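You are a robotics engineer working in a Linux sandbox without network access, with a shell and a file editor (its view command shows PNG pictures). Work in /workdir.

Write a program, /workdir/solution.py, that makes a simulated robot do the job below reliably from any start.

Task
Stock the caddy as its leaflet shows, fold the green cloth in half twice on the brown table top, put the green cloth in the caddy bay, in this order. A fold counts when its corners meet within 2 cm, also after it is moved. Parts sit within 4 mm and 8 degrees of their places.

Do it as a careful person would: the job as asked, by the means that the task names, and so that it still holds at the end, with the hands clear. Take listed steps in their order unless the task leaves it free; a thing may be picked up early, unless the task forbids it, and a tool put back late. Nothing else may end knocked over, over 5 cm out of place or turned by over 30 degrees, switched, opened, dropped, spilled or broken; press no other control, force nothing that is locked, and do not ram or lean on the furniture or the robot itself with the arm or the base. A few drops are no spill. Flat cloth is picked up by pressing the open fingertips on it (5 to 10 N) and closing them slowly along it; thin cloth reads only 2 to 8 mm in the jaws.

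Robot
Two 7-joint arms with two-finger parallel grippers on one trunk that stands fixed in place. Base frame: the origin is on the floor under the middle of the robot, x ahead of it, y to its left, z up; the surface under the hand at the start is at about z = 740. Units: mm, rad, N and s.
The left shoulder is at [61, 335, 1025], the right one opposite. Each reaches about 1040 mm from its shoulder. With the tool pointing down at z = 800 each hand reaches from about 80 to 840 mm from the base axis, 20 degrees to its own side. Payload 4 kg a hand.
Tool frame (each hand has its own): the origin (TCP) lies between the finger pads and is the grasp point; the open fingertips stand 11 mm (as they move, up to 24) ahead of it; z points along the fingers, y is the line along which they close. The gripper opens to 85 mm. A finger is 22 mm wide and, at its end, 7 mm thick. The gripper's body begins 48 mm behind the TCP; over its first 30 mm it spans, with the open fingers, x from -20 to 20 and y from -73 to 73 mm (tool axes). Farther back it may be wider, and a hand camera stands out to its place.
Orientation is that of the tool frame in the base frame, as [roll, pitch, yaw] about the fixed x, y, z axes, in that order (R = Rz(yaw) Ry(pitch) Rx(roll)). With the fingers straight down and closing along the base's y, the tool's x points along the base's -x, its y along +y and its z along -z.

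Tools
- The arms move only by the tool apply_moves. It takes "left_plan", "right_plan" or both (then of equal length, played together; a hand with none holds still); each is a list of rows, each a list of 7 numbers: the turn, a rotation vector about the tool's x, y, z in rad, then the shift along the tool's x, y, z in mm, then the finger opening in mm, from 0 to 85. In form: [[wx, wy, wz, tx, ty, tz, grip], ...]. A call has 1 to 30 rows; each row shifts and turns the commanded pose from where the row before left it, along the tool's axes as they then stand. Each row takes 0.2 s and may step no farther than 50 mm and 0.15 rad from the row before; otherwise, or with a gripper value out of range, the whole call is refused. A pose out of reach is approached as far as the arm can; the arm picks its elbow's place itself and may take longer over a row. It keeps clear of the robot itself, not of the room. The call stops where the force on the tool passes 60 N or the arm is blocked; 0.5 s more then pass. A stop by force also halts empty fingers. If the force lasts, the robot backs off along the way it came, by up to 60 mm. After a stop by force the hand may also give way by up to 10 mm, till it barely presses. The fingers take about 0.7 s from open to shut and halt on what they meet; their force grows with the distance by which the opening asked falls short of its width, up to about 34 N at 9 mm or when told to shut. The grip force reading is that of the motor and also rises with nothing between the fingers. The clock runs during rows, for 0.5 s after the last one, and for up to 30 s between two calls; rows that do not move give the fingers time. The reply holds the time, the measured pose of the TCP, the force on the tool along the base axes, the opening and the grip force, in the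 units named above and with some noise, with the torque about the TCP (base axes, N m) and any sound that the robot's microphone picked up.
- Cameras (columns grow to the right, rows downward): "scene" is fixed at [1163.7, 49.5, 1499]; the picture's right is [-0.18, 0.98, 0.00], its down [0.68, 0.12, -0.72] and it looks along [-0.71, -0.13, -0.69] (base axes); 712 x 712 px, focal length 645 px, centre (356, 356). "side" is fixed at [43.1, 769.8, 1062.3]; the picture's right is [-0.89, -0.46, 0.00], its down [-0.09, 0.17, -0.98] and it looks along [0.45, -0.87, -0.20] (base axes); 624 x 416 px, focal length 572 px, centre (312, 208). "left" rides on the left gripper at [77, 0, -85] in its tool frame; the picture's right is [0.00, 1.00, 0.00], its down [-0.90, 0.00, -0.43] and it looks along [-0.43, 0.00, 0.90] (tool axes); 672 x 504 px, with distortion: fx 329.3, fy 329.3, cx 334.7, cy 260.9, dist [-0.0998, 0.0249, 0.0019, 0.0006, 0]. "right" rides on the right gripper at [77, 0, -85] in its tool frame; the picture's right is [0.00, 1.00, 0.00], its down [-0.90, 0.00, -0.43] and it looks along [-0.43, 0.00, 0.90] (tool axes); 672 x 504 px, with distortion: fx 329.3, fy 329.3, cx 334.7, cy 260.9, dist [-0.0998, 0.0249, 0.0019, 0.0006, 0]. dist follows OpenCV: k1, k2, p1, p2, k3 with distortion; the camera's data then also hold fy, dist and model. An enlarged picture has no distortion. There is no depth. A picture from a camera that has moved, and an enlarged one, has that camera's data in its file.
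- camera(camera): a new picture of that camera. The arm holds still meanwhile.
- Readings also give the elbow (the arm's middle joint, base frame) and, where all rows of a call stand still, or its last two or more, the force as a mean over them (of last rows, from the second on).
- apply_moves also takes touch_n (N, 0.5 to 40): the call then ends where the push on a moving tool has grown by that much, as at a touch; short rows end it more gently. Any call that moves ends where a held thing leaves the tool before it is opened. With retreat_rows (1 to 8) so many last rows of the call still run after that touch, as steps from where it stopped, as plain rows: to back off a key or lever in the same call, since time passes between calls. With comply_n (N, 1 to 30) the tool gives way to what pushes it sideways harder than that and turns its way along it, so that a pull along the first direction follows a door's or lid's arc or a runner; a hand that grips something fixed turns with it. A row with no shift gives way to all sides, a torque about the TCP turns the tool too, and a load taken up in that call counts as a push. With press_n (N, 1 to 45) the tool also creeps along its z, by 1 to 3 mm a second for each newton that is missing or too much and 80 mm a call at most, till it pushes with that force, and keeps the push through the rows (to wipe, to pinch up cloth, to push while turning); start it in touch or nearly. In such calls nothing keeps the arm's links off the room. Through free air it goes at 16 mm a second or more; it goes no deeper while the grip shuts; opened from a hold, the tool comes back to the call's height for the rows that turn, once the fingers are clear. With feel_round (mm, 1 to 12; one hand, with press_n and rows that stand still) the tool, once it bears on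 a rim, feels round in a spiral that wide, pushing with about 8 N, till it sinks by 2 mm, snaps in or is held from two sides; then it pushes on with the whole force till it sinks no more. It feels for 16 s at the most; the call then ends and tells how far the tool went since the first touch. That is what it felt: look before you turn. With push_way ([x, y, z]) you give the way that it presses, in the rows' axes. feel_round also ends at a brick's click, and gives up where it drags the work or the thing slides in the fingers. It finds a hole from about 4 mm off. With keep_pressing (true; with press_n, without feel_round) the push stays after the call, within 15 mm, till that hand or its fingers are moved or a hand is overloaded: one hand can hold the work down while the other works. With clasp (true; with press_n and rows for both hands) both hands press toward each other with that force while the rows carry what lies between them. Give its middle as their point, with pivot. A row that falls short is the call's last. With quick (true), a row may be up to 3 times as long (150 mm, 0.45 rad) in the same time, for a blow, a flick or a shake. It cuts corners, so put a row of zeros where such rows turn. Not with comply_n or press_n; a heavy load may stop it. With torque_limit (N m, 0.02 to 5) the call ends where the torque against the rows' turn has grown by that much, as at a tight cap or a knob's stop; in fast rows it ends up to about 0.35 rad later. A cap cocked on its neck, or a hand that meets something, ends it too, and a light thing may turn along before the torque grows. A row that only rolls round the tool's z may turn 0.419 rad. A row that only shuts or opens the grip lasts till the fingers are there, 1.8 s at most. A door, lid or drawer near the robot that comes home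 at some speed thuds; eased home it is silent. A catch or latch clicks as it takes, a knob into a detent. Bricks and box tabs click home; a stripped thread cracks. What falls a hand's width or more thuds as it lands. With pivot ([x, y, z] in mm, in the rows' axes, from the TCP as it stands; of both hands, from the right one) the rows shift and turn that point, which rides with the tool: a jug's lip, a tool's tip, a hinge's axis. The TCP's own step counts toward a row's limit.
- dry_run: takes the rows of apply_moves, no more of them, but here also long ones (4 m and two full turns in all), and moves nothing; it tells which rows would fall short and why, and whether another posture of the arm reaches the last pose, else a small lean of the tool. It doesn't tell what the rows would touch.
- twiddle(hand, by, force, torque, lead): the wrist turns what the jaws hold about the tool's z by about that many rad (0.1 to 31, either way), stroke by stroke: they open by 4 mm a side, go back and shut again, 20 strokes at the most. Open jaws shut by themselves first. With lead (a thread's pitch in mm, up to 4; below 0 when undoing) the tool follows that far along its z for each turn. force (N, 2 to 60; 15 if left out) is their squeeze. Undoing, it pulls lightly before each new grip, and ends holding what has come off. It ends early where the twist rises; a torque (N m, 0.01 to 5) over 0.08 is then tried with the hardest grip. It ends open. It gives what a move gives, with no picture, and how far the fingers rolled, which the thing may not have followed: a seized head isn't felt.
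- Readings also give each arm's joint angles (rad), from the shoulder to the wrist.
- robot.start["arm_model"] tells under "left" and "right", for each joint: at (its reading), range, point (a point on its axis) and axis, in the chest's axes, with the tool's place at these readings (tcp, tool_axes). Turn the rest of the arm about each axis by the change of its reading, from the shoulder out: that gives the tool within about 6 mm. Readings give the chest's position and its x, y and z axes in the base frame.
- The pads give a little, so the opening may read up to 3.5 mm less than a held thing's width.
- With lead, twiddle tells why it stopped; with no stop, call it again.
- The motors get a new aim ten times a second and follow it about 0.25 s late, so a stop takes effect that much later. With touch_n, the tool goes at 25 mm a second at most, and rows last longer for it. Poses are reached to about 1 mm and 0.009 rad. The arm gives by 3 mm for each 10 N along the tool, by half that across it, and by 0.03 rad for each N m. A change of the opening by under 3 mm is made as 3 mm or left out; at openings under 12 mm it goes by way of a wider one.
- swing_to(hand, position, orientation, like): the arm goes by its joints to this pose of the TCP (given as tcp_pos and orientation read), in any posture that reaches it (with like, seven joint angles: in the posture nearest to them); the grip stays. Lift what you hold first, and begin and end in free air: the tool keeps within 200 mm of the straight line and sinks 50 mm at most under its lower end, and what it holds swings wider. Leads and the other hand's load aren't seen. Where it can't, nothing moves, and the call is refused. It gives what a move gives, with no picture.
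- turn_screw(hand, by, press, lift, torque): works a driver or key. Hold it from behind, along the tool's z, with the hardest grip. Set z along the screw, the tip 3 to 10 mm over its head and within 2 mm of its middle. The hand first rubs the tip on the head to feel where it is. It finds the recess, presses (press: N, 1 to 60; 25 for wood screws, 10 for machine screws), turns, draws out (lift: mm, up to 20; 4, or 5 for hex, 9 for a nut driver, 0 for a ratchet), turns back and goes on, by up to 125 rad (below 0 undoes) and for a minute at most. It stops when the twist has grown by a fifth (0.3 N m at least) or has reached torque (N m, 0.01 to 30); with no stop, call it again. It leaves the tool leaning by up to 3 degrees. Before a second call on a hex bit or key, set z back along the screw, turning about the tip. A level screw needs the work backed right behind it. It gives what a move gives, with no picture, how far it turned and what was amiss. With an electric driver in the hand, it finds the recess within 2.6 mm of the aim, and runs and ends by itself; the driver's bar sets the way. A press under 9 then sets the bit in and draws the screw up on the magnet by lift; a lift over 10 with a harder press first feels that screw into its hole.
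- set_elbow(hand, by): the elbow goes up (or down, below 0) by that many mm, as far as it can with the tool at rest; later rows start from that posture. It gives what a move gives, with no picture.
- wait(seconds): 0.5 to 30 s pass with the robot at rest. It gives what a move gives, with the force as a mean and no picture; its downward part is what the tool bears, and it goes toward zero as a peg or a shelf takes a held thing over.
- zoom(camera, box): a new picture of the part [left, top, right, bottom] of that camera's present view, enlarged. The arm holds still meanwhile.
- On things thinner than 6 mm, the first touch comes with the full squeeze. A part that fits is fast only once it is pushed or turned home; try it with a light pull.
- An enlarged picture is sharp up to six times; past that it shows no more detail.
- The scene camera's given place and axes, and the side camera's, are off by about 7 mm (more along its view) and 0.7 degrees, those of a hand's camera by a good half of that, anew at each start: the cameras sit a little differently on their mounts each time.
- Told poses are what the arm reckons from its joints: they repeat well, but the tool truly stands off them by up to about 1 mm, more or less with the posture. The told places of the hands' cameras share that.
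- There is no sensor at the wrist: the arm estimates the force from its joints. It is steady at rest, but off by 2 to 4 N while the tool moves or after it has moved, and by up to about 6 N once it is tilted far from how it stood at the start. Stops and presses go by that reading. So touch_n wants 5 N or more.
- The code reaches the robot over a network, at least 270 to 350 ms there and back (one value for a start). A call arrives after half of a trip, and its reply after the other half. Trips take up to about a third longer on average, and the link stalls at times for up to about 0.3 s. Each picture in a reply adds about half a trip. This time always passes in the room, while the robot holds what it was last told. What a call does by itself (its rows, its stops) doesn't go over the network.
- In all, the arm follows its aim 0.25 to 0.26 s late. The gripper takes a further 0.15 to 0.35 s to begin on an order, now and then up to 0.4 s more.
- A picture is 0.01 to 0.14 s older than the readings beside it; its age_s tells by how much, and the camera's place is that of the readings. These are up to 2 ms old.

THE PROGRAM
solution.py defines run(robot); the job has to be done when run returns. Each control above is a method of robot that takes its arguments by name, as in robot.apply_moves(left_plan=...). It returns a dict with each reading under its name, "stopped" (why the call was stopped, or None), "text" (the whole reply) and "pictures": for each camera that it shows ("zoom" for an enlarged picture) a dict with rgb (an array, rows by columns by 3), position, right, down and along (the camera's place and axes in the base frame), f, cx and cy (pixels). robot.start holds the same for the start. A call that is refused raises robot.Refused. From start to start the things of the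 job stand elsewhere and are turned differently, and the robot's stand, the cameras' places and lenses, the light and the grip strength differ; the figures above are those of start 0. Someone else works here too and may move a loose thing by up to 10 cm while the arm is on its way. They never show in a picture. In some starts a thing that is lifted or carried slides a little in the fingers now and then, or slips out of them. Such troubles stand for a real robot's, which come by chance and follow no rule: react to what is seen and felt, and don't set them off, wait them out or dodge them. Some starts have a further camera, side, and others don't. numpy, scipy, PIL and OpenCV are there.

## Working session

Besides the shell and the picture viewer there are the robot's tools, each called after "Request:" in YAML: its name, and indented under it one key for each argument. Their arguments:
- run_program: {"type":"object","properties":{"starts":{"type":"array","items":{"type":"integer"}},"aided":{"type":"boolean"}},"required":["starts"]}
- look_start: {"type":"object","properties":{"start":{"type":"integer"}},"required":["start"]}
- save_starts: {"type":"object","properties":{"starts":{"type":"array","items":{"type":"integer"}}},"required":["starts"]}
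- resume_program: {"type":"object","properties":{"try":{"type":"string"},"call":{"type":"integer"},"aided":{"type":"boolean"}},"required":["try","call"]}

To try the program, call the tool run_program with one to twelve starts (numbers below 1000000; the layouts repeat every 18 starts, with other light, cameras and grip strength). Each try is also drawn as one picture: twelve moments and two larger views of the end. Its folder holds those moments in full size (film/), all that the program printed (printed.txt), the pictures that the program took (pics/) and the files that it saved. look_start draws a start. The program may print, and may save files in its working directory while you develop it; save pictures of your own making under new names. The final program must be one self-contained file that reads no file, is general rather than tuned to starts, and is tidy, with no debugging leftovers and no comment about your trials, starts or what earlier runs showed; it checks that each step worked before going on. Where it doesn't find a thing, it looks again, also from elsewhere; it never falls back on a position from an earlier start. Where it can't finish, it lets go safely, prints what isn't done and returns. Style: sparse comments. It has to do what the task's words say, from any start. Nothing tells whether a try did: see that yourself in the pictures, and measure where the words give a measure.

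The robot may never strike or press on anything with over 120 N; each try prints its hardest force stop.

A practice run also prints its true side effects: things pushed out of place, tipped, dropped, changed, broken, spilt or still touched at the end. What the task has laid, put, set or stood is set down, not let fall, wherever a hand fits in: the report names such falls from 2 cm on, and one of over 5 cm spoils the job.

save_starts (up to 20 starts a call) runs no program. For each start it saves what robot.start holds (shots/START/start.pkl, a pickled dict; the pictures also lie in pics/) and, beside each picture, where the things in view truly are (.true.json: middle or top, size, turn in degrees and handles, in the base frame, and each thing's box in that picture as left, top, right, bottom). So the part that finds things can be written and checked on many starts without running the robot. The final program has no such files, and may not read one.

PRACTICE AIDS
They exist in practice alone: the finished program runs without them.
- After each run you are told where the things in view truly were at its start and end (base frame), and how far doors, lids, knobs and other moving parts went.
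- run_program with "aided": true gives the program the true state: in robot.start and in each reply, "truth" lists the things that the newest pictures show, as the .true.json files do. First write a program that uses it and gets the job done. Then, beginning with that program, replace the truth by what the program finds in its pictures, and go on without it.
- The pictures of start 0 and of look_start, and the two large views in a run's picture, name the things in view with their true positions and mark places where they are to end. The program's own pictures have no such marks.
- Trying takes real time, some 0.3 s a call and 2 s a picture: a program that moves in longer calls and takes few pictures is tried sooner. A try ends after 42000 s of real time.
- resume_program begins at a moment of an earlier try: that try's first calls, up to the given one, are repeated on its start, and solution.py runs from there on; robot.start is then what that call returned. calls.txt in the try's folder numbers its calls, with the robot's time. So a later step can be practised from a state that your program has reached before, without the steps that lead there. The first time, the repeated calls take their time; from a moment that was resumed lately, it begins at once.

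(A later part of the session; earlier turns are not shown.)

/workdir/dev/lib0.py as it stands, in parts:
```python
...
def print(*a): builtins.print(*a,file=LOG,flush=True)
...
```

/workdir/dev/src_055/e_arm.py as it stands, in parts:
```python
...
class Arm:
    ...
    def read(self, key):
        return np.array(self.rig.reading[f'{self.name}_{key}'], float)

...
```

```bash
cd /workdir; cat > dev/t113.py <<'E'
import sys,glob,re,ast,numpy as np
for r in sorted(glob.glob(f'runs/{sys.argv[1]}_*')):
    L=open(r+'/log.txt').read().splitlines()
    print(r[-3:],[l for l in L if l.startswith('VAR')],[l[:60] for l in L if l.startswith(('ERR','MISHAP'))])
    S=[np.array(ast.literal_eval(re.match(r'(\w+) (\[\[.*\]\]) \[',l)[2]),float) for l in L if re.match(r'S\d',l)]
    G=[ast.literal_eval('['+l[4:].replace('] ','], ')+']') for l in L if l.startswith('GAP')]
    K=['']+[l[7:] for l in L if l.startswith('STROKE')]
    for B,g,k in zip(S,G,K):
        a=np.array(g[1]); o=np.array([-a[1],a[0]]); f=lambda p:np.array([-p[:2]@o,p[:2]@a])
        print('   gap %5.1f  base moved %5.1f %5.1f  own %5.1f inner %5.1f %5.1f outer %5.1f %5.1f | %s'%(g[2],*f(np.array(g[0])-G[0][0]),max(np.linalg.norm(p-q) for p in B for q in B),*f(B[0]-B[3]),*f(B[1]-B[2]),k))
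E
python3 dev/t113.py 056
```

```text
510 ['VAR 6 22 14'] []
   gap  18.5  base moved   0.0   0.0  own  11.6 inner  -1.0  10.4 outer   0.8  -6.3 | 
   gap  18.0  base moved   0.3  -0.2  own  11.6 inner  -1.0  10.4 outer   0.8  -6.3 | 9 8.5 [-1.5 -0.3  0.4] [-1.7 -1.1 -0.2]
   gap  18.0  base moved   0.3  -0.2  own  11.6 inner  -1.0  10.4 outer   0.8  -6.3 | 7.5 6.7 [-1.9  0.7 -0.6] [-1.9  0.7 -1. ]
   gap  18.5  base moved   0.0   0.0  own  11.6 inner  -1.0  10.4 outer   0.8  -6.3 | 6 5.7 [-2.4  0.   0.5] [-0.9 -0.3 -1. ]
   gap  20.5  base moved  -0.7   5.1  own  10.7 inner  -1.0  10.4 outer   1.0  -5.3 | 4.5 4.4 [-1.2  1.4  1.5] [-2.3 -0.2 -0.7]
   gap  20.5  base moved   1.9  12.3  own  11.2 inner  -1.8  10.6 outer   0.9  -5.3 | 3 3.9 [-2.3 -0.8  1.9] [-2.6 -1.5  3.1]
511 ['VAR 7 22 32'] []
   gap  13.8  base moved   0.0   0.0  own  11.4 inner  -0.6  11.4 outer   2.1  -4.5 | 
   gap  14.0  base moved  -0.5   0.5  own  11.4 inner  -0.5  11.4 outer   2.0  -4.6 | 9 7.8 [1.9 0.  0.6] [ 0.7 -0.5 -1.3]
   gap  14.0  base moved  -0.6   0.7  own  11.4 inner  -0.6  11.4 outer   1.1  -4.3 | 7.5 7.1 [ 3.5  0.3 -0.9] [ 0.4  1.9 -0.6]
   gap  13.8  base moved  -0.6   0.2  own  11.4 inner  -0.5  11.4 outer   1.1  -4.3 | 6 6.8 [ 2.9  1.2 -1.2] [ 2.   0.2 -1.7]
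   gap  14.2  base moved  -0.4   6.4  own  11.7 inner  -1.8  11.6 outer   1.2  -4.3 | 4.5 4.2 [1.3 0.8 0. ] [ 0.  -1.2 -1.5]
   gap  12.5  base moved   2.8  11.9  own  11.7 inner  -1.9  11.6 outer   2.4  -3.5 | 3 3.2 [1.5 1.7 0.4] [-0.5 -0.9  0.5]
512 ['VAR 8 50 14'] []
   gap  20.5  base moved   0.0   0.0  own  10.1 inner  -6.3   7.6 outer  -0.4  -4.0 | 
   gap  21.0  base moved   0.2  -0.0  own  10.1 inner  -6.3   7.6 outer  -0.4  -4.0 | 9 8.5 [-2.   1.3 -1. ] [-1.7 -0.4 -1.3]
   gap  21.0  base moved   0.2  -0.0  own  10.1 inner  -6.3   7.6 outer  -0.4  -4.0 | 7.5 6.9 [1.5 0.4 1.1] [-2.4  0.5 -1.1]
   gap  21.2  base moved   0.0   0.2  own   9.9 inner  -6.3   7.6 outer  -0.3  -3.0 | 6 5.8 [-1.6 -0.1  0.4] [-1.6  0.6 -0.8]
   gap  20.8  base moved   0.2  -0.3  own   9.9 inner  -6.3   7.6 outer  -0.3  -3.0 | 4.5 4.7 [-3.2 -0.7  0.4] [-2.4  0.  -0.4]
   gap  21.0  base moved  -2.7   7.2  own   9.9 inner  -6.0   7.9 outer  -0.4  -3.0 | 3 2.6 [-1.8  1.4  2.2] [-2.8 -0.8  0.8]
513 ['VAR 9 22 14'] []
   gap  18.0  base moved   0.0   0.0  own  15.3 inner  -2.2  15.1 outer  -1.1  -1.9 | 
   gap  17.8  base moved  -0.2   0.3  own  15.3 inner  -2.2  15.1 outer  -1.1  -1.9 | 9 8.2 [ 0.7 -1.4 -1.6] [-0.5 -2.8 -1.8]
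   gap  17.8  base moved   0.0   0.0  own  15.3 inner  -2.3  15.1 outer  -1.1  -2.0 | 7.5 7.8 [-0.2 -1.  -0.5] [-0.3 -0.8 -1.8]
   gap  17.2  base moved   0.0   0.0  own  15.3 inner  -2.3  15.1 outer  -1.1  -2.0 | 6 5.5 [-0.7 -1.8 -1.9] [-0.9 -3.  -1.6]
   gap  16.8  base moved  -0.2   1.0  own  15.6 inner  -3.2  15.2 outer  -1.1  -1.9 | 4.5 4.6 [-1.1 -0.4 -0.6] [-1.1 -1.3 -1.2]
   gap  16.8  base moved  -2.3   9.9  own  15.6 inner  -2.4  15.3 outer  -1.1  -0.9 | 3 3.2 [ 1.7  1.7 -1.1] [-0.1  0.5 -1.9]
514 ['VAR 10 22 32'] []
   gap  12.0  base moved   0.0   0.0  own  11.7 inner  -1.4  11.6 outer   1.3  -3.4 | 
   gap  10.8  base moved  -0.1  -0.5  own  11.7 inner  -1.2  11.6 outer   1.2  -3.4 | 9 10.1 [-2.5 -0.8  1.9] [-2.  -2.4  0.2]
   gap   9.2  base moved  -0.2   1.7  own  11.7 inner  -1.0  11.7 outer   1.2  -3.4 | 7.5 7.0 [-1.8 -0.9 -0.9] [-2.5 -0.9 -1.3]
   gap   9.5  base moved  -0.2   7.1  own  11.2 inner  -2.6  10.9 outer   1.3  -3.4 | 6 6.4 [-0.5 -1.9  0.3] [-2.2 -0.8 -1.6]
   gap  10.5  base moved  -0.0  15.3  own  11.7 inner  -1.0  11.7 outer   1.4  -2.5 | 4.5 4.0 [0.4 0.9 2.8] [-1.8 -1.   0.9]
   gap   8.0  base moved   1.1  19.3  own  12.1 inner  -1.9  11.9 outer   1.4  -2.5 | 3 4.2 [ 0.  -1.7  3.4] [-1.1 -3.   3.2]
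515 ['VAR 11 50 14'] ['MISHAP the filler tub is not where it was']
   gap  13.2  base moved   0.0   0.0  own  10.5 inner  -0.7  10.4 outer   3.7  -1.9 | 
   gap  14.2  base moved   0.1   0.2  own  10.5 inner  -0.6  10.4 outer   3.7  -1.9 | 9 8.3 [ 0.8 -0.4  0.2] [-2.5 -1.5 -0.5]
   gap  14.2  base moved   0.5  -0.2  own  10.5 inner  -0.6  10.4 outer   3.7  -1.9 | 7.5 7.5 [ 0.5 -1.1  1.2] [-2.  -1.9 -0.2]
   gap  14.5  base moved   0.9  -0.5  own  10.5 inner  -0.5  10.4 outer   3.6  -1.9 | 6 6.0 [-0.4 -1.   1.3] [-1.6 -0.1  1.7]
   gap  14.2  base moved   0.3   1.2  own  10.5 inner  -0.5  10.4 outer   3.6  -1.9 | 4.5 5.0 [-2.  -0.1  1.8] [-1.1 -1.4  0.7]
   gap  14.0  base moved  -0.2   2.8  own  11.7 inner  -1.2  11.6 outer   2.4  -2.7 | 3 3.1 [-1.  -1.   1.6] [-2.4 -1.   0.4]
516 ['VAR 12 22 14'] ['MISHAP a move was stopped: stopped in row 12 (right hand): t', 'MISHAP a move was stopped: stopped in row 12 (right hand): t']
   gap  16.0  base moved   0.0   0.0  own  12.6 inner  -2.4  12.4 outer   0.6  -3.1 | 
   gap  15.8  base moved  -0.2   0.0  own  12.6 inner  -2.3  12.4 outer   0.6  -3.1 | 9 8.3 [ 0.1 -3.2  4.2] [ 0.1 -2.7  3.2]
   gap  15.2  base moved   0.0  -0.3  own  12.6 inner  -2.3  12.4 outer   0.6  -3.1 | 7.5 8.9 [ 0.  -2.2  2. ] [ 0.  -1.6  2. ]
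   gap  16.0  base moved   0.0   0.2  own  12.6 inner  -2.3  12.4 outer   0.6  -3.1 | 6 5.4 [-0.6 -3.2  2.3] [-2.4 -2.8  2. ]
   gap  16.2  base moved  -0.2   0.2  own  12.6 inner  -2.4  12.4 outer   0.6  -3.1 | 4.5 4.1 [-0.7 -3.   3.1] [-1.4 -2.6  1. ]
   gap  16.8  base moved  -1.6   8.4  own  12.4 inner  -1.4  12.3 outer   0.6  -3.1 | 3 3.2 [-0.8 -1.9  3.6] [-1.1 -1.4  3.4]
517 ['VAR 13 22 32'] []
   gap  21.2  base moved   0.0   0.0  own  11.0 inner  -1.2  10.0 outer   6.0  -0.9 | 
   gap  21.2  base moved   0.0   0.0  own  11.0 inner  -1.2  10.0 outer   6.0  -0.8 | 9 9.0 [1.6 0.3 3.2] [ 0.5 -0.2  3.2]
   gap  21.2  base moved  -0.2  -0.0  own  11.0 inner  -1.3  10.0 outer   6.0  -0.8 | 7.5 7.1 [2.4 1.5 0.5] [ 1.8  1.  -0.1]
   gap  21.2  base moved  -0.2  -0.0  own  11.0 inner  -1.3  10.0 outer   6.0  -0.8 | 6 6.2 [1.3 1.  2. ] [0.5 1.4 1.8]
   gap  20.2  base moved  -1.9   5.3  own  11.7 inner  -0.9  10.0 outer   7.0  -2.1 | 4.5 4.7 [1.1 0.4 1.1] [0.5 0.7 1.1]
   gap  21.0  base moved  -4.9  15.0  own  11.7 inner  -0.5  10.0 outer   5.9  -2.3 | 3 3.2 [ 1.3 -1.9  2.8] [-0.1 -0.3  4.1]
518 ['VAR 14 50 14'] []
   gap  18.2  base moved   0.0   0.0  own  13.1 inner   2.7  12.8 outer   4.0  -0.5 | 
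   gap  18.2  base moved   0.4  -0.5  own  13.1 inner   2.6  12.8 outer   4.0  -0.5 | 9 9.9 [ 0.3 -0.5 -0.3] [ 0.  -0.7  0.8]
   gap  17.5  base moved   0.5  -0.1  own  13.1 inner   3.3  12.6 outer   3.9  -0.7 | 7.5 6.8 [ 0.4 -1.4  0.7] [-0.5 -1.3 -0.3]
   gap  16.8  base moved   0.7  -0.4  own  13.1 inner   3.3  12.6 outer   3.9  -0.7 | 6 6.4 [ 0.5 -1.6  0.9] [-1.4 -1.1  0.7]
   gap  17.8  base moved   0.1   0.7  own  13.1 inner   2.7  12.8 outer   4.8  -1.6 | 4.5 4.7 [-0.9 -1.5  1.2] [-1.  -2.9 -0.2]
   gap  16.5  base moved  -1.9   9.4  own  12.2 inner   2.7  11.7 outer   3.9  -0.9 | 3 3.0 [-0.6 -1.   2.9] [-1.9 -0.6  1.6]
519 ['VAR 15 22 14'] []
   gap  18.2  base moved   0.0   0.0  own  11.4 inner  -2.4   9.2 outer   0.7  -5.1 | 
   gap  17.5  base moved  -0.7   0.5  own  11.4 inner  -2.4   9.2 outer   1.7  -5.1 | 9 8.5 [-0.9  1.7  1.4] [0.2 1.2 0.1]
   gap  16.8  base moved  -0.6   0.5  own  11.8 inner  -3.4   9.2 outer   1.7  -5.1 | 7.5 7.5 [ 0.7 -2.6  1.2] [ 1.  -0.9  2.1]
   gap  16.2  base moved  -0.4   0.6  own  11.8 inner  -3.4   9.2 outer   1.7  -5.1 | 6 5.5 [-0.7 -0.5 -0.3] [-0.5 -0.3 -0.3]
   gap  16.2  base moved  -0.7   7.7  own  11.4 inner  -2.1  10.2 outer   0.5  -5.1 | 4.5 4.6 [-0.2  0.7  0.7] [-0.9  1.7  0.7]
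   gap  17.5  base moved  -2.5  17.1  own  11.0 inner  -2.7   9.5 outer   0.4  -4.1 | 3 3.1 [-0.9  0.1  4.3] [-2.9 -1.1  4.2]
520 ['VAR 16 22 32'] []
   gap  11.5  base moved   0.0   0.0  own  15.4 inner  -0.3  15.3 outer   1.8  -1.3 | 
   gap  11.8  base moved   0.0   1.0  own  15.4 inner  -0.4  15.3 outer   1.8  -1.3 | 9 9.1 [-0.9  1.2 -1.4] [-2.6 -0.8 -2.1]
   gap  11.0  base moved   0.2   1.0  own  15.7 inner  -1.3  15.5 outer   0.8  -1.2 | 7.5 7.3 [-1.6  0.4 -2.6] [-1.3  0.4 -1.7]
   gap   8.5  base moved   0.1   5.1  own  15.7 inner  -1.2  15.5 outer   0.8  -1.2 | 6 6.0 [-0.6  0.6  0.1] [-2.6  0.5 -0.9]
   gap   8.2  base moved   0.5  12.2  own  15.7 inner  -1.1  15.5 outer   1.8  -1.4 | 4.5 4.6 [-0.6 -1.   0. ] [-2.1 -0.5  0.5]
   gap  10.2  base moved   4.5  21.5  own  15.7 inner  -1.4  15.5 outer   0.6  -2.1 | 3 4.0 [-2.5 -1.3  2.7] [-3.1 -0.6  4.9]
521 ['VAR 17 50 14'] []
   gap  18.2  base moved   0.0   0.0  own  17.4 inner   0.4  17.3 outer   3.3   1.4 | 
   gap  17.8  base moved   0.0   0.0  own  17.4 inner   0.4  17.3 outer   3.3   1.4 | 9 8.2 [-0.7 -0.7  0.6] [-1.7 -0.2  1.4]
   gap  17.5  base moved   0.3  -0.2  own  17.4 inner   0.6  17.3 outer   3.3   1.3 | 7.5 7.0 [-1.4  0.1  2.3] [-2.3  0.   0.7]
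   gap  17.2  base moved   0.0   0.0  own  17.4 inner   0.7  17.2 outer   3.4   1.3 | 6 4.9 [ 0.2 -1.5  2.1] [-2.4  0.9  0.6]
   gap  17.8  base moved  -0.2   0.2  own  17.4 inner   0.6  17.3 outer   3.4   1.3 | 4.5 4.4 [-0.2 -0.5  1.5] [-1.2 -1.   1.5]
   gap  17.0  base moved  -0.3   2.9  own  18.4 inner   0.6  18.2 outer   3.3   1.4 | 3 3.4 [-1.3 -0.7  1.6] [-1.6  0.3  1. ]
```

```bash
cd /workdir && cp dev/final_055.py solution.py && wc -l solution.py && ls src
```

```text
1565 solution.py
a_head.py
b_view.py
c_caddy.py
d_parts.py
d_sheet.py
e_arm.py
f_stock.py
g_fold.py
h_main.py
```

```bash
cd /workdir && wc -l src/* && cat dev/final.sh && ls dev | tr '\n' ' ' && ls
```

```text
   62 src/a_head.py
  132 src/b_view.py
  109 src/c_caddy.py
  200 src/d_parts.py
  128 src/d_sheet.py
  207 src/e_arm.py
  412 src/f_stock.py
  341 src/g_fold.py
   22 src/h_main.py
 1613 total
#!/bin/bash
cd /workdir; OUT=${1:-solution.py}
cat src/[a-y]_*.py | grep -v '#dev$' | sed 's/except Mishap as mishap:/except Mishap:/' | python3 -c "
import re,sys
s=re.sub(r'\n{4,}','\n\n\n',sys.stdin.read()); s=re.sub(r'\n+(# -{20,})',r'\n\n\n\1',s); compile(s,'s','exec'); sys.stdout.write(s.rstrip()+'\n')" > $OUT; wc -l $OUT
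a.png ab.py b.png build.sh bx.sh c.png cases.py chk.py d.png data.py e1.py e2.py e3.py e4.py e5.py e6.py e7.py final.sh final_032.py final_042.py final_044.py final_045.py final_046.py final_049.py final_054.py final_055.py g_fold_017.py g_fold_020.py g_fold_021.py g_fold_022.py g_fold_030.py g_fold_033.py g_fold_043.py geo.py kin.py left.png lg.py lib0.py libx.py lint.py mkstate.py model.py mont.py pm.py pm2.py pool.py r042.txt r044.txt r045.txt r046.txt r047.txt r049.txt r050.txt r054.txt r055.txt res.sh right.png s312.png s313.png scene0.png scene1.png sheet.py shim.py src_040 src_042 src_044 src_045 src_046 src_049 src_054 src_055 state.py t1.py t10.py t100.py t101.pkl t101.py t102.py t103.py t104.py t105.py t106.py t11.py t110.py t111.npy t111.py t112.npy t112.py t113.py t12.py t13.py t14.py t15.py t16.py t17.py t18.py t19.py t2.py t20.py t21.py t22.py t23.py t24.py t25.py t26.py t27.py t28.py t29.py t3.py t30.py t31.py t32.py t33.py t34.py t35.py t36.py t37.py t38.py t39.py t4.py t40.py t41.py t42.py t43.py t44.py t45.py t46.py t47.py t48.py t49.py t5.py t50.py t51.py t52.py t53.py t53_filler.txt t54.py t55.py t55_filler.pkl t55_roller.pkl t55_stain.pkl t56.py t57.py t57_filler.pkl t57_roller.pkl t57_stain.pkl t58.py t59.py t6.py t60.pkl t60.py t61.py t62.py t63.py t64.py t65.py t66.py t67.py t68.py t69.py t7.py t70.py t70b.py t71.py t72.py t73.py t74.py t75.py t76.py t77.py t78.py t79.py t8.py t80.py t81.py t82.py t83.npy t83.py t84.py t85.py t86.py t87.pkl t87.py t88.py t89.npy t89.py t9.py t90.py t91.py t92.py t93.py t94.py t95.py t96.py t97.py t98.pkl t98.py t99.npy t99.py tab.py x1.py x10.py x11.py x12.py x13.py x14.py x15.py x16.py x17.py x18.py x19.py x2.py x20.py x21.py x22.py x23.py x3.py x4.py x5.py x6.py x7.py x8.py x9.py NOTES.md
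__pycache__
dev
pics
runs
shots
solution.py
src
start0
```

```bash
cd /workdir; cat src/a_head.py src/g_fold.py src/h_main.py
```

```text
"""Stocks the caddy, folds the green cloth twice and lays it in the caddy's bay."""
from contextlib import suppress
from functools import partial
from itertools import product

import cv2
import numpy as np
from scipy.ndimage import maximum_filter1d
from scipy.optimize import least_squares
from scipy.spatial.transform import Rotation

X, Y, Z = np.eye(3)
TABLE = 740.0
HANDS = ('left', 'right')


class Failed(Exception):
    """The job cannot go on."""


class Mishap(Failed):
    """A step went wrong, and may be tried again."""


def at(p, z):
    return np.array([p[0], p[1], z], float)


def unit(v):
    return v / np.linalg.norm(v)


def dist(p, q):
    return float(np.hypot(p[0] - q[0], p[1] - q[1]))


def heading(angle):
    return np.array([np.cos(angle), np.sin(angle), 0.0])


def angle_of(v):
    return float(np.arctan2(v[1], v[0]))


def wrap(angle, period=2 * np.pi):
    return (angle + period / 2) % period - period / 2


def rotation(vector):
    return cv2.Rodrigues(np.array(vector, float))[0]


def ring(n):
    a = np.arange(n) * 2 * np.pi / n
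    return np.c_[np.cos(a), np.sin(a), 0 * a]


def tip_reach(grip):
    """How far the fingertips stand ahead of the TCP at this opening."""
    return float(np.interp(grip, [0, 15, 30, 40, 50, 55, 71, 85], [24, 23.9, 23.3, 22.1, 20.6, 19.8, 15.8, 11]))




# ---------------------------------------------------------------- folding

def edgewise(turn, pitch, skew, roll=0):
    """Axes of a hand that points along `turn` and down by `pitch`, with one finger over the other."""
    return (rotation(turn * Z) @ rotation(pitch * Y) @ rotation(-roll * X) @ rotation(skew * Z)
            @ rotation(-np.pi / 2 * Y) @ attitude(-np.pi / 2))


class Folding:
    """Folds the cloth with its free edges toward the table's front edge, where a finger gets under all layers.

    `away` and `left` are the table's axes; `origin` lies on the front edge, in line with the caddy's left side."""
    SLANT, INSET = 0.17, 40
    # The second fold: share of the way, height, the left hand's lean and the right hand's roll.
    ARC = ((0.05, 27, -0.05, 0.25), (0.225, 82, 0, 0.9), (0.425, 118, 0, 1.5), (0.575, 118, 0.24, 2),
           (0.8, 75, 0.48, 2.6), (0.96, 27, 0.6, 3), (1, 14, 0.6, np.pi))

    def __init__(self, rig, stocking):
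        self.rig, self.stocking = rig, stocking
        self.origin, self.away, self.left, self.turn, self.place = None, X, Y, 0.0, None

    def point(self, away, left, z):
        return at(self.origin + away * self.away + left * self.left, z)

    def own(self, points):
        return (points - self.origin) @ rotation(self.turn * Z)

    def note_edge(self, point, normal):
        self.away, self.left, self.turn = normal, np.cross(Z, normal), angle_of(normal)
        corners = [self.stocking.caddy.point(*np.multiply(Caddy.HALF, s), 0) for s in product((-1, 1), repeat=2)]
        self.origin = at(point, 0) + self.left * max((corner - point) @ self.left for corner in corners)

    def find(self, height):
        """Brings the left camera over the cloth and gives its picture."""
        arm = self.rig.left
        places = [at((600, y), TABLE) for y in (150, 400, -100)]
        if self.place is None:
            self.place = spot_cloth(self.rig.fixed_views())
        if arm.grip < 85:
            arm.go(dict(grip=85))
        for _ in range(6):
            place = places[0] if self.place is None else self.place
            view = arm.look_at(place, self.turn + np.pi, height)
            self.place = spot_cloth([view])
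            if self.place is None:
                places.append(places.pop(0))
            elif dist(self.place, place) < 45:
                return view
        raise Failed('the cloth was not found')

    def survey(self):
        """Pictures of the flat cloth from three sides set the left camera's mount. Gives a Sheet and the corners."""
        arm, view = self.rig.left, self.find(470)
        sheet = Sheet(view, self.place)
        views = [arm.look_at(sheet.centre, sheet.turn() + k * np.pi / 2, 470) for k in (1, 3)]
        corners = calibrate_on_cloth([sheet] + [Sheet(v, self.place) for v in views], arm.mount)
        if corners is not None and AIDED(self.rig): note('cloth', (corners - true_corners(self.rig))[:, :2].ravel(), arm.mount * [1, 1, 1, 57, 57, 57])  #dev
        edge = front_edge([view, *views], self.place)
        if corners is None or edge is None:
            raise Mishap("the flat cloth and the table's edge could not be measured")
        self.note_edge(*edge)
        return Sheet(view, self.place), corners

    def measure(self, layers):
        """The folded cloth's outline and corners, once it is seen to have the size that so many layers make."""
        for height in (320, 360, 420):
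            sheet = Sheet(self.find(height), self.place, TABLE + 4)
            corners = sheet.corners(self.turn)
            note('seen', layers, sheet.area, self.own(corners)[:, :2].ravel())  #dev
            if np.isfinite(corners).all() and 0.85 < sheet.area * layers / CLOTH.prod() < 1.25:
                return sheet, corners
        raise Failed(f'the cloth does not lie in {layers} even layers')

    def retried(self, step, tries=4):
        """Runs a step that takes hold of the cloth; after a mishap it lets go and begins it again."""
        for left_over in reversed(range(tries)):
            try:
                return step(left_over)
            except Mishap as mishap:
                note('MISHAP', mishap); self.rig.fixed_views()  #dev
                if not left_over:
                    raise
                self.rig.withdraw()

    def pinch(self, arms, opening, force, still=None):
        """Presses the open fingertips on the cloth and closes them along it; the finger toward `still` stays put."""
        self.rig.play({arm: [[0] * 6 + [opening]] * 3 for arm in arms}, press_n=force)
        widths = [*np.linspace(opening, 12, int((opening - 12) / 6) + 2), 0]
        plans = {}
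        for arm in arms:
            side = 0 if still is None else np.sign(arm.axes[:, 1] @ still)
            plans[arm] = [[0, 0, 0, 0, side * (a - b) / 2, tip_reach(a) - tip_reach(b) - 0.01, b]
                          for a, b in zip(widths, widths[1:])] + [[0] * 7] * 3
        self.rig.play(plans, press_n=force)
        for a in arms: note('pinch', a.name, a.position, 'F', a.read('contact_force'), 'w', a.width, a.read('finger_force'))  #dev
        self.rig.play({arm: [[0, 0, 0, 0, 0, -force, 0]] for arm in arms})

    def check_held(self, arms):
        if min(arm.width for arm in arms) < 1.2:
            raise Mishap('the cloth is not in the jaws')

    def slide(self, start, turn, end, end_turn, layers):
        """Presses the left hand's open fingertips on the cloth and slides it over the table."""
        arm = self.rig.left
        arm.fly(at(start, 830), turn + np.pi, grip=85)
        arm.go(dict(tip=at(start, 760)), dict(tip=at(start, TABLE + layers + 0.5)), step=20)
        self.rig.play({arm: [[0] * 6 + [85]] * 3}, press_n=5)
        note('  slide', end - start, 'z', arm.position[2], arm.read('contact_force'))  #dev
        arm.go(dict(to=at(end, arm.position[2]), yaw=end_turn + np.pi), step=6, turn=0.03, rest=2, press_n=5)
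        note('  slid', arm.position - end, arm.read('contact_force'))  #dev
        self.rig.play({arm: [[0, 0, 0, 0, 0, -8, 85]]})
        arm.go(dict(by=60 * Z), step=20)

    def bring_near(self):
        """Draws the flat cloth toward the robot if it lies far out, which also pulls out rucks. Gives the survey."""
        sheet, corners = self.survey()
        spot = (2 * corners[0] + corners[3]) / 3 + 35 * self.away
        room = self.own(spot)[0] - 60
        if room < 25 or self.rig.right.reaches(at(corners[:2].mean(0) + 40 * self.left, 800), -np.pi / 2):
            return sheet, corners
        self.slide(spot, self.turn, spot - room * self.away, self.turn, 1)
        gaps(self.rig, 'drawn')  #dev
        self.place = self.place - room * self.away
        return self.survey()

    def take_middle(self, _):
        """Both hands pinch the middle line. Gives their poses for laying it down, and where the strip will lie."""
        rig, left, right = self.rig, self.rig.left, self.rig.right
        sheet, corners = self.bring_near()
        across, sides = unit(corners[2:].mean(0) - corners[:2].mean(0)), {left: 1, right: -1}
        middle = corners.mean(0)
        grips = {arm: sheet.edge(middle, s * across) - 32 * s * across for arm, s in sides.items()}
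        crease, half = self.point(137, 250 - 137 * self.SLANT, 0), dist(*grips.values()) / 2
        turn = self.turn - self.SLANT
        inward, along = heading(turn), heading(turn + np.pi / 2)
        out = next((out for out in np.arange(0, 0.6, 0.1)
                    if right.reaches(at(grips[right], 800), -np.pi / 2, -out * across)
                    and right.reaches(at(crease - half * along, 800), -np.pi / 2, 0.25 * inward - out * along)), 0.6)
        outs = {left: 0, right: out}
        note('plan', out, crease)  #dev
        for arm in sides:
            lean = -outs[arm] * across
            arm.fly(arm.pulled_in(at(grips[arm], 860) + 100 * lean, lean), angle_of(-across), lean, grip=40)
        if not all(sheet.unmoved(arm.look(), grips[arm], 170) for arm in sides):
            raise Mishap('the cloth is not where it was')
        rig.go({arm: [dict(tip=at(grips[arm], z + 11 * outs[arm])) for z in (770, 745)] for arm in sides})
        self.pinch(sides, 40, 7)
        self.check_held(sides)
        rig.go({arm: [dict(by=28 * Z)] for arm in sides}, step=25)
        self.check_held(sides)
        path = ((215, 900), (215, 890), (170, 868), (135, 852), (66, 793), (0, 744))
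        return {arm: [dict(tip=at(crease - short * inward + s * (half - 11 * outs[arm]) * along, z),
                           yaw=turn - np.pi / 2, lean=0.25 * inward - outs[arm] * along) for short, z in path]
                for arm, s in sides.items()}, crease - 76 * inward

    def first_fold(self):
        """Lifts the middle line till the halves hang together, and lays them down, drawing away from the robot."""
        rig = self.rig
        rig.right.park()
        paths, self.place = self.retried(self.take_middle)
        rig.go(paths, step=20)
        rig.go({arm: [dict(grip=25)] for arm in paths})
        inward = heading(self.turn - self.SLANT)
        rig.go({arm: [dict(by=35 * Z + 12 * inward), dict(by=60 * Z - 25 * inward)] for arm in paths}, step=35)
        gaps(rig, 'fold1')  #dev
        rig.right.park()
        self.measure(2)

    def bring_out(self, layers, inset, slant, least, most):
        """Slides the folded cloth till its near edge stands out over the table's by `least` to `most`.

        This is measured `inset` from its left end (below 0: from its right). Gives the outline, corners and point."""
        for _ in range(6):
            sheet, corners = self.measure(layers)
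            askew = wrap(sheet.turn() - self.turn + slant, np.pi / 2)
            turn = self.turn - slant + askew
            inward, along = heading(turn), heading(turn + np.pi / 2)
            point = sheet.edge(corners[3 if inset > 0 else 0] + 40 * inward - inset * along, -inward)
            overhang = -self.own(point)[0]
            note('  overhang', round(overhang, 1), round(askew, 2))  #dev
            if least < overhang < most and abs(askew) < 0.13:
                return sheet, corners, point
            lever = max(46, overhang + 20) * inward - np.sign(inset) * 41 * along
            shift = (overhang - (least + most) / 2) * self.away
            self.slide(point + lever, turn, point + shift + rotation(-askew * Z) @ lever, turn - askew, layers)
            gaps(self.rig, 'pushed')  #dev
            self.place = self.place + shift
        raise Failed("the cloth could not be slid over the table's edge")

    def clamp(self, sheet, point, turn, skew):
        """The right hand scoops up the edge that stands out here and shuts on it.

        Gives the fingertips' place, and the hand's picture of that edge from before."""
        arm, side = self.rig.right, self.own(point)[1]
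        axes = edgewise(turn, 0.45, skew)
        tip = self.point(-1.5 - 11 * abs(axes[:, 0] @ self.away), side, 745.5)

        def lower_finger(back, z, pitch, grip):
            up = rotation(turn * Z) @ rotation(pitch * Y) @ Z
            return dict(tip=at(tip - back * self.away, z) + grip / 2 * up, axes=edgewise(turn, pitch, skew), grip=grip)

        arm.fly(arm.pulled_in(at(tip - 30 * self.away, CRUISE + 30)), turn - np.pi / 2, grip=85)
        view = arm.look()
        if not sheet.unmoved(view, point, 110):
            raise Mishap('the cloth is not where it was')
        arm.go(lower_finger(50, 765, 0.85, 85), lower_finger(43, 704, 0.58, 85))
        arm.go(lower_finger(8, 704, 0.45, 85), step=12)
        arm.look()  #dev
        # The finger keeps off the table's lip until it has risen past it.
        arm.go(lower_finger(7, 714, 0.45, 85), lower_finger(3, 720, 0.45, 85),
               *[lower_finger(2, 743 - 0.45 * max(grip - 30, 0), 0.45, grip) for grip in range(78, 11, -6)],
               dict(tip=tip, grip=0), rest=5)
        note('  jaws', arm.width, arm.read('finger_force'), arm.read('contact_force'), arm.position + 24 * arm.axes[:, 2] - tip, AIDED(self.rig) and self.own(true_corners(self.rig))[:, :2].ravel(), self.own(tip))  #dev
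        gaps(self.rig, 'clamped'); arm.look()  #dev
        self.check_held([arm])
        return tip, view

    def take_end(self, _):
        """The right hand clamps the strip's two right corners, the left pinches that end.

        Gives the strip's corners, and the hands' way across for given corners of its left end."""
        left, right, inset = self.rig.left, self.rig.right, 41
        sheet, corners, point = self.bring_out(2, -24, self.SLANT, 12, 38)
        across = unit(corners[2] - corners[1])
        inward = np.cross(across, Z)
        turn, skew = angle_of(inward), -0.42 if corners[3][1] < 230 else -0.55
        crease = sheet.edge(corners[0] + 60 * across + 20 * inward, inward)
        held = sheet.edge(crease - 20 * inward + 100 * across, -across) + inset * across
        start = held - (inset + 21) / 2 * across
        left.fly(at(start + 40 * inward + 240 * across, 930), turn + np.pi, grip=inset + 21)
        tip, view = self.clamp(sheet, point, turn, skew)
        # The right corners droop over the table's edge, so their place is reckoned from the crease and the sides.
        close, inner = Sheet(view, self.place, TABLE + 4), corners[1] - 80 * inward + 40 * across
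        end = np.mean([close.edge(inner + k * inward, -across) for k in range(-30, 31, 15)], 0)
        corner = (close.edge(inner, inward) @ inward - 150) * inward + ((end + corners[3]) @ across / 2 - 186) * across
        left.go(dict(to=at(start, 830)), dict(tip=at(start, 749), lean=-0.04 * across))
        note('PLAN', across[:2].tolist(), corner[:2].tolist(), held[:2].tolist(), tip[:2].tolist(), start[:2].tolist(), corners[:, :2].round(1).tolist())  #dev
        self.pinch([left], inset + 21, 10, across)
        self.check_held([left, right])
        self.place = corners[3] + 76 * inward - 91 * across

        def paths(far, near):
            swing = rotation(angle_of(far - near) * Z - angle_of(corners[2] - corners[3]) * Z)
            # The pinch has gathered some of the cloth, which comes out again as it is let go.
            mirrored = [p - corner - 2 * ((p - corner) @ across) * across + inward + extra * across
                        for p, extra in ((held, 24), (tip, -1))]
            shifts = [near + swing @ offset - p for p, offset in zip((held, tip), mirrored)]
            note('GOAL', (held + shifts[0])[:2].tolist(), (tip + shifts[1])[:2].tolist(), far[:2].tolist(), near[:2].tolist())  #dev
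            return {left: [dict(tip=at(held + share * shifts[0], 743 + z), lean=lean * across)
                           for share, z, lean, _ in self.ARC],
                    right: [dict(tip=at(tip + share * shifts[1], 745 + 1.12 * z),
                                 axes=edgewise(turn, 0.45 + 0.2 * np.sin(roll), skew, roll))
                            for share, z, _, roll in self.ARC]}

        return corners, paths

    def second_fold(self):
        """Turns the strip's right end over onto its left end."""
        rig, left, right = self.rig, self.rig.left, self.rig.right
        corners, paths = self.retried(self.take_end)
        turn, side = angle_of(corners[2] - corners[1]) - np.pi / 2, corners[2:]
        across = heading(turn + np.pi / 2)
        rig.go({arm: path[:4] for arm, path in paths(*side).items()}, step=20)
        # Pinching and lifting drag the lower half along a little: aim at where it lies now.
        seen = Sheet(left.look(masked=False), side.mean(0), TABLE + 4, 125).corners(self.turn)[2:]
        gaps(rig, 'arc3'); note('  seen', seen - side, dist(*seen) - dist(*side))  #dev
        if abs(dist(*seen) - dist(*side)) < 8 and dist(seen[1], side[1]) < 60:
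            side = seen
        rig.go({arm: path[4:] for arm, path in paths(*side).items()}, step=20)
        gaps(rig, 'down')  #dev
        left.go(dict(grip=20))
        left.go(dict(by=35 * across + 15 * Z), dict(by=10 * across + 100 * Z), step=15)
        right.go(dict(grip=16, by=2 * Z), rest=2)
        right.go(dict(by=10 * across - 32 * heading(turn) + 12 * Z), step=10)
        gaps(rig, 'fold2'); right.look()  #dev
        up = self.point(-10, 70 - self.origin[1], 880)
        right.go(dict(by=60 * Z),
                 *[dict(tip=up, axes=edgewise(turn, 1.35 - 0.17 * k, 0, 0.7 * k)) for k in (3, 2, 1, 0)])
        right.park()
        self.measure(4)

    def take_pile(self, left_over):
        """The right hand clamps all four layers near the corners. Gives the fingertips' place and the hand's skew."""
        arm, more = self.rig.right, 3 * (left_over < 3)
        sheet, _, point = self.bring_out(4, self.INSET, 0, 21 + more, 31 + more)
        self.rig.left.park()
        skew = np.arcsin(max(point[1] - 170, self.stocking.caddy.bay[0] - self.INSET - 570, 0) / 334)
        tip, _ = self.clamp(sheet, point, self.turn, skew)
        # Four layers read about 4 mm, a little less in a harder grip.
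        if left_over and not 4.5 - arm.read('finger_force') / 40 < arm.width < 7.5:
            raise Mishap('the four layers are not flat in the jaws')
        return tip, skew

    def stow(self):
        """Lets the pile hang from its free edges, turns it along the bay, and draws it in over the right wall."""
        arm, length, high = self.rig.right, 127, 252 - 0.75 * self.INSET
        rig = self.rig  #dev
        tip, skew = self.retried(self.take_pile)
        side = self.own(tip)[1]
        flap(rig, 'clamp')  #dev

        def hold(tip, tilt, turn):
            return dict(tip=tip, axes=edgewise(turn, np.pi / 2 - tilt, skew))

        def over_bay(left, z, tilt, share):
            caddy = self.stocking.caddy
            along = wrap(caddy.pose[2], np.pi)
            place = caddy.bay + rotation(along * Z) @ [share * (81 - self.INSET), left, z]
            return hold(place, tilt, along - np.pi / 2)

        arm.go(*[hold(self.point(0.9 * length * (1 - np.cos(a)), side, 746 + (length + 5) * np.sin(a)),
                      min(1.65 - a, 1.1), self.turn) for a in np.linspace(0.2, 1.5, 6)], step=20)
        start, entry = self.point(0.85 * length, side, Caddy.FLOOR + high), over_bay(170, high, 0.1, 0.3)
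        arm.go(hold(start + 0.1 * (entry['tip'] - start), 0.1, self.turn), step=20, rest=3)
        gaps(rig, 'hung'); flap(rig, 'hung')  #dev
        arm.go(entry, step=25, turn=0.1, rest=3)
        arm.go(over_bay(-122, high, 0.1, -0.3), step=25, rest=3)
        self.check_held([arm])
        self.stocking.follow([arm.look()])
        gaps(rig, 'over'); flap(rig, 'over'); peek(rig, self.stocking.caddy.bay + 100 * Z, 190)  #dev
        # Drawn in on a diagonal, the pile spreads to its full width.
        path = ((-122, high, 0.1, -0.3), (-122, 160, 0.1, -0.3), (-90, 125, 0.25, -0.3), (-50, 95, 0.45, -0.2),
                (0, 63, 0.55, 0.2), (50, 32, 0.55, 0.75), (length - 84, 14, 0.55, 1.25))
        arm.go(*[over_bay(*p) for p in path], step=15)
        gaps(rig, 'laid'); flap(rig, 'laid'); note('  force', arm.read('contact_force')); peek(rig, self.stocking.caddy.bay + 100 * Z, 190)  #dev
        arm.go(dict(grip=22), rest=2)
        arm.go(dict(by=-35 * arm.axes[:, 2]), dict(by=10 * Y + 70 * Z), step=12)
        gaps(rig, 'bay')  #dev
        arm.go(dict(grip=85))
        self.check_stowed()

    def check_stowed(self):
        caddy = self.stocking.caddy
        sheet = Sheet(self.rig.right.look_at(caddy.bay, np.pi, 320), caddy.bay, Caddy.FLOOR + 8)
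        own = caddy.own(sheet.points) - caddy.own(caddy.bay)
        inside = (abs(own[:, :2]) < np.add([(Caddy.BAY[1] - Caddy.BAY[0]) / 2, Caddy.BAY[2]], 5)).all(1).mean()
        note('inbay', sheet.area, round(inside, 3), own.min(0), own.max(0))  #dev
        if inside < 0.95 or not 0.7 < 4 * sheet.area / CLOTH.prod() < 1.25:
            raise Failed('the cloth does not lie neatly in the bay')


def run(robot):
    rig = Rig(robot)
    stocking = Stocking(rig)
    folding = Folding(rig, stocking)
    steps = {'find the caddy': stocking.survey,
             **{f'seat the {part.name}': partial(stocking.stock, part) for part in stocking.parts},
             'fold the cloth once': folding.first_fold, 'fold it again': folding.second_fold,
             'lay it in the bay': folding.stow}
    for number, step in enumerate(steps.values()):
        note('STEP', list(steps)[number], 't', rig.reading['time_s'], 'wall', round(time.time() - T0))  #dev
        try:
            step()
        except Exception as failure:
            import traceback; note('ERR', repr(failure), traceback.format_exc()); rig.fixed_views()  #dev
            print(f'Stopped, because {failure}. Not done: {", ".join(list(steps)[number:])}.')
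            break
    try:
        rig.withdraw()
    except Failed as failure:
        print(f'The hands could not be parked, because {failure}.')
```

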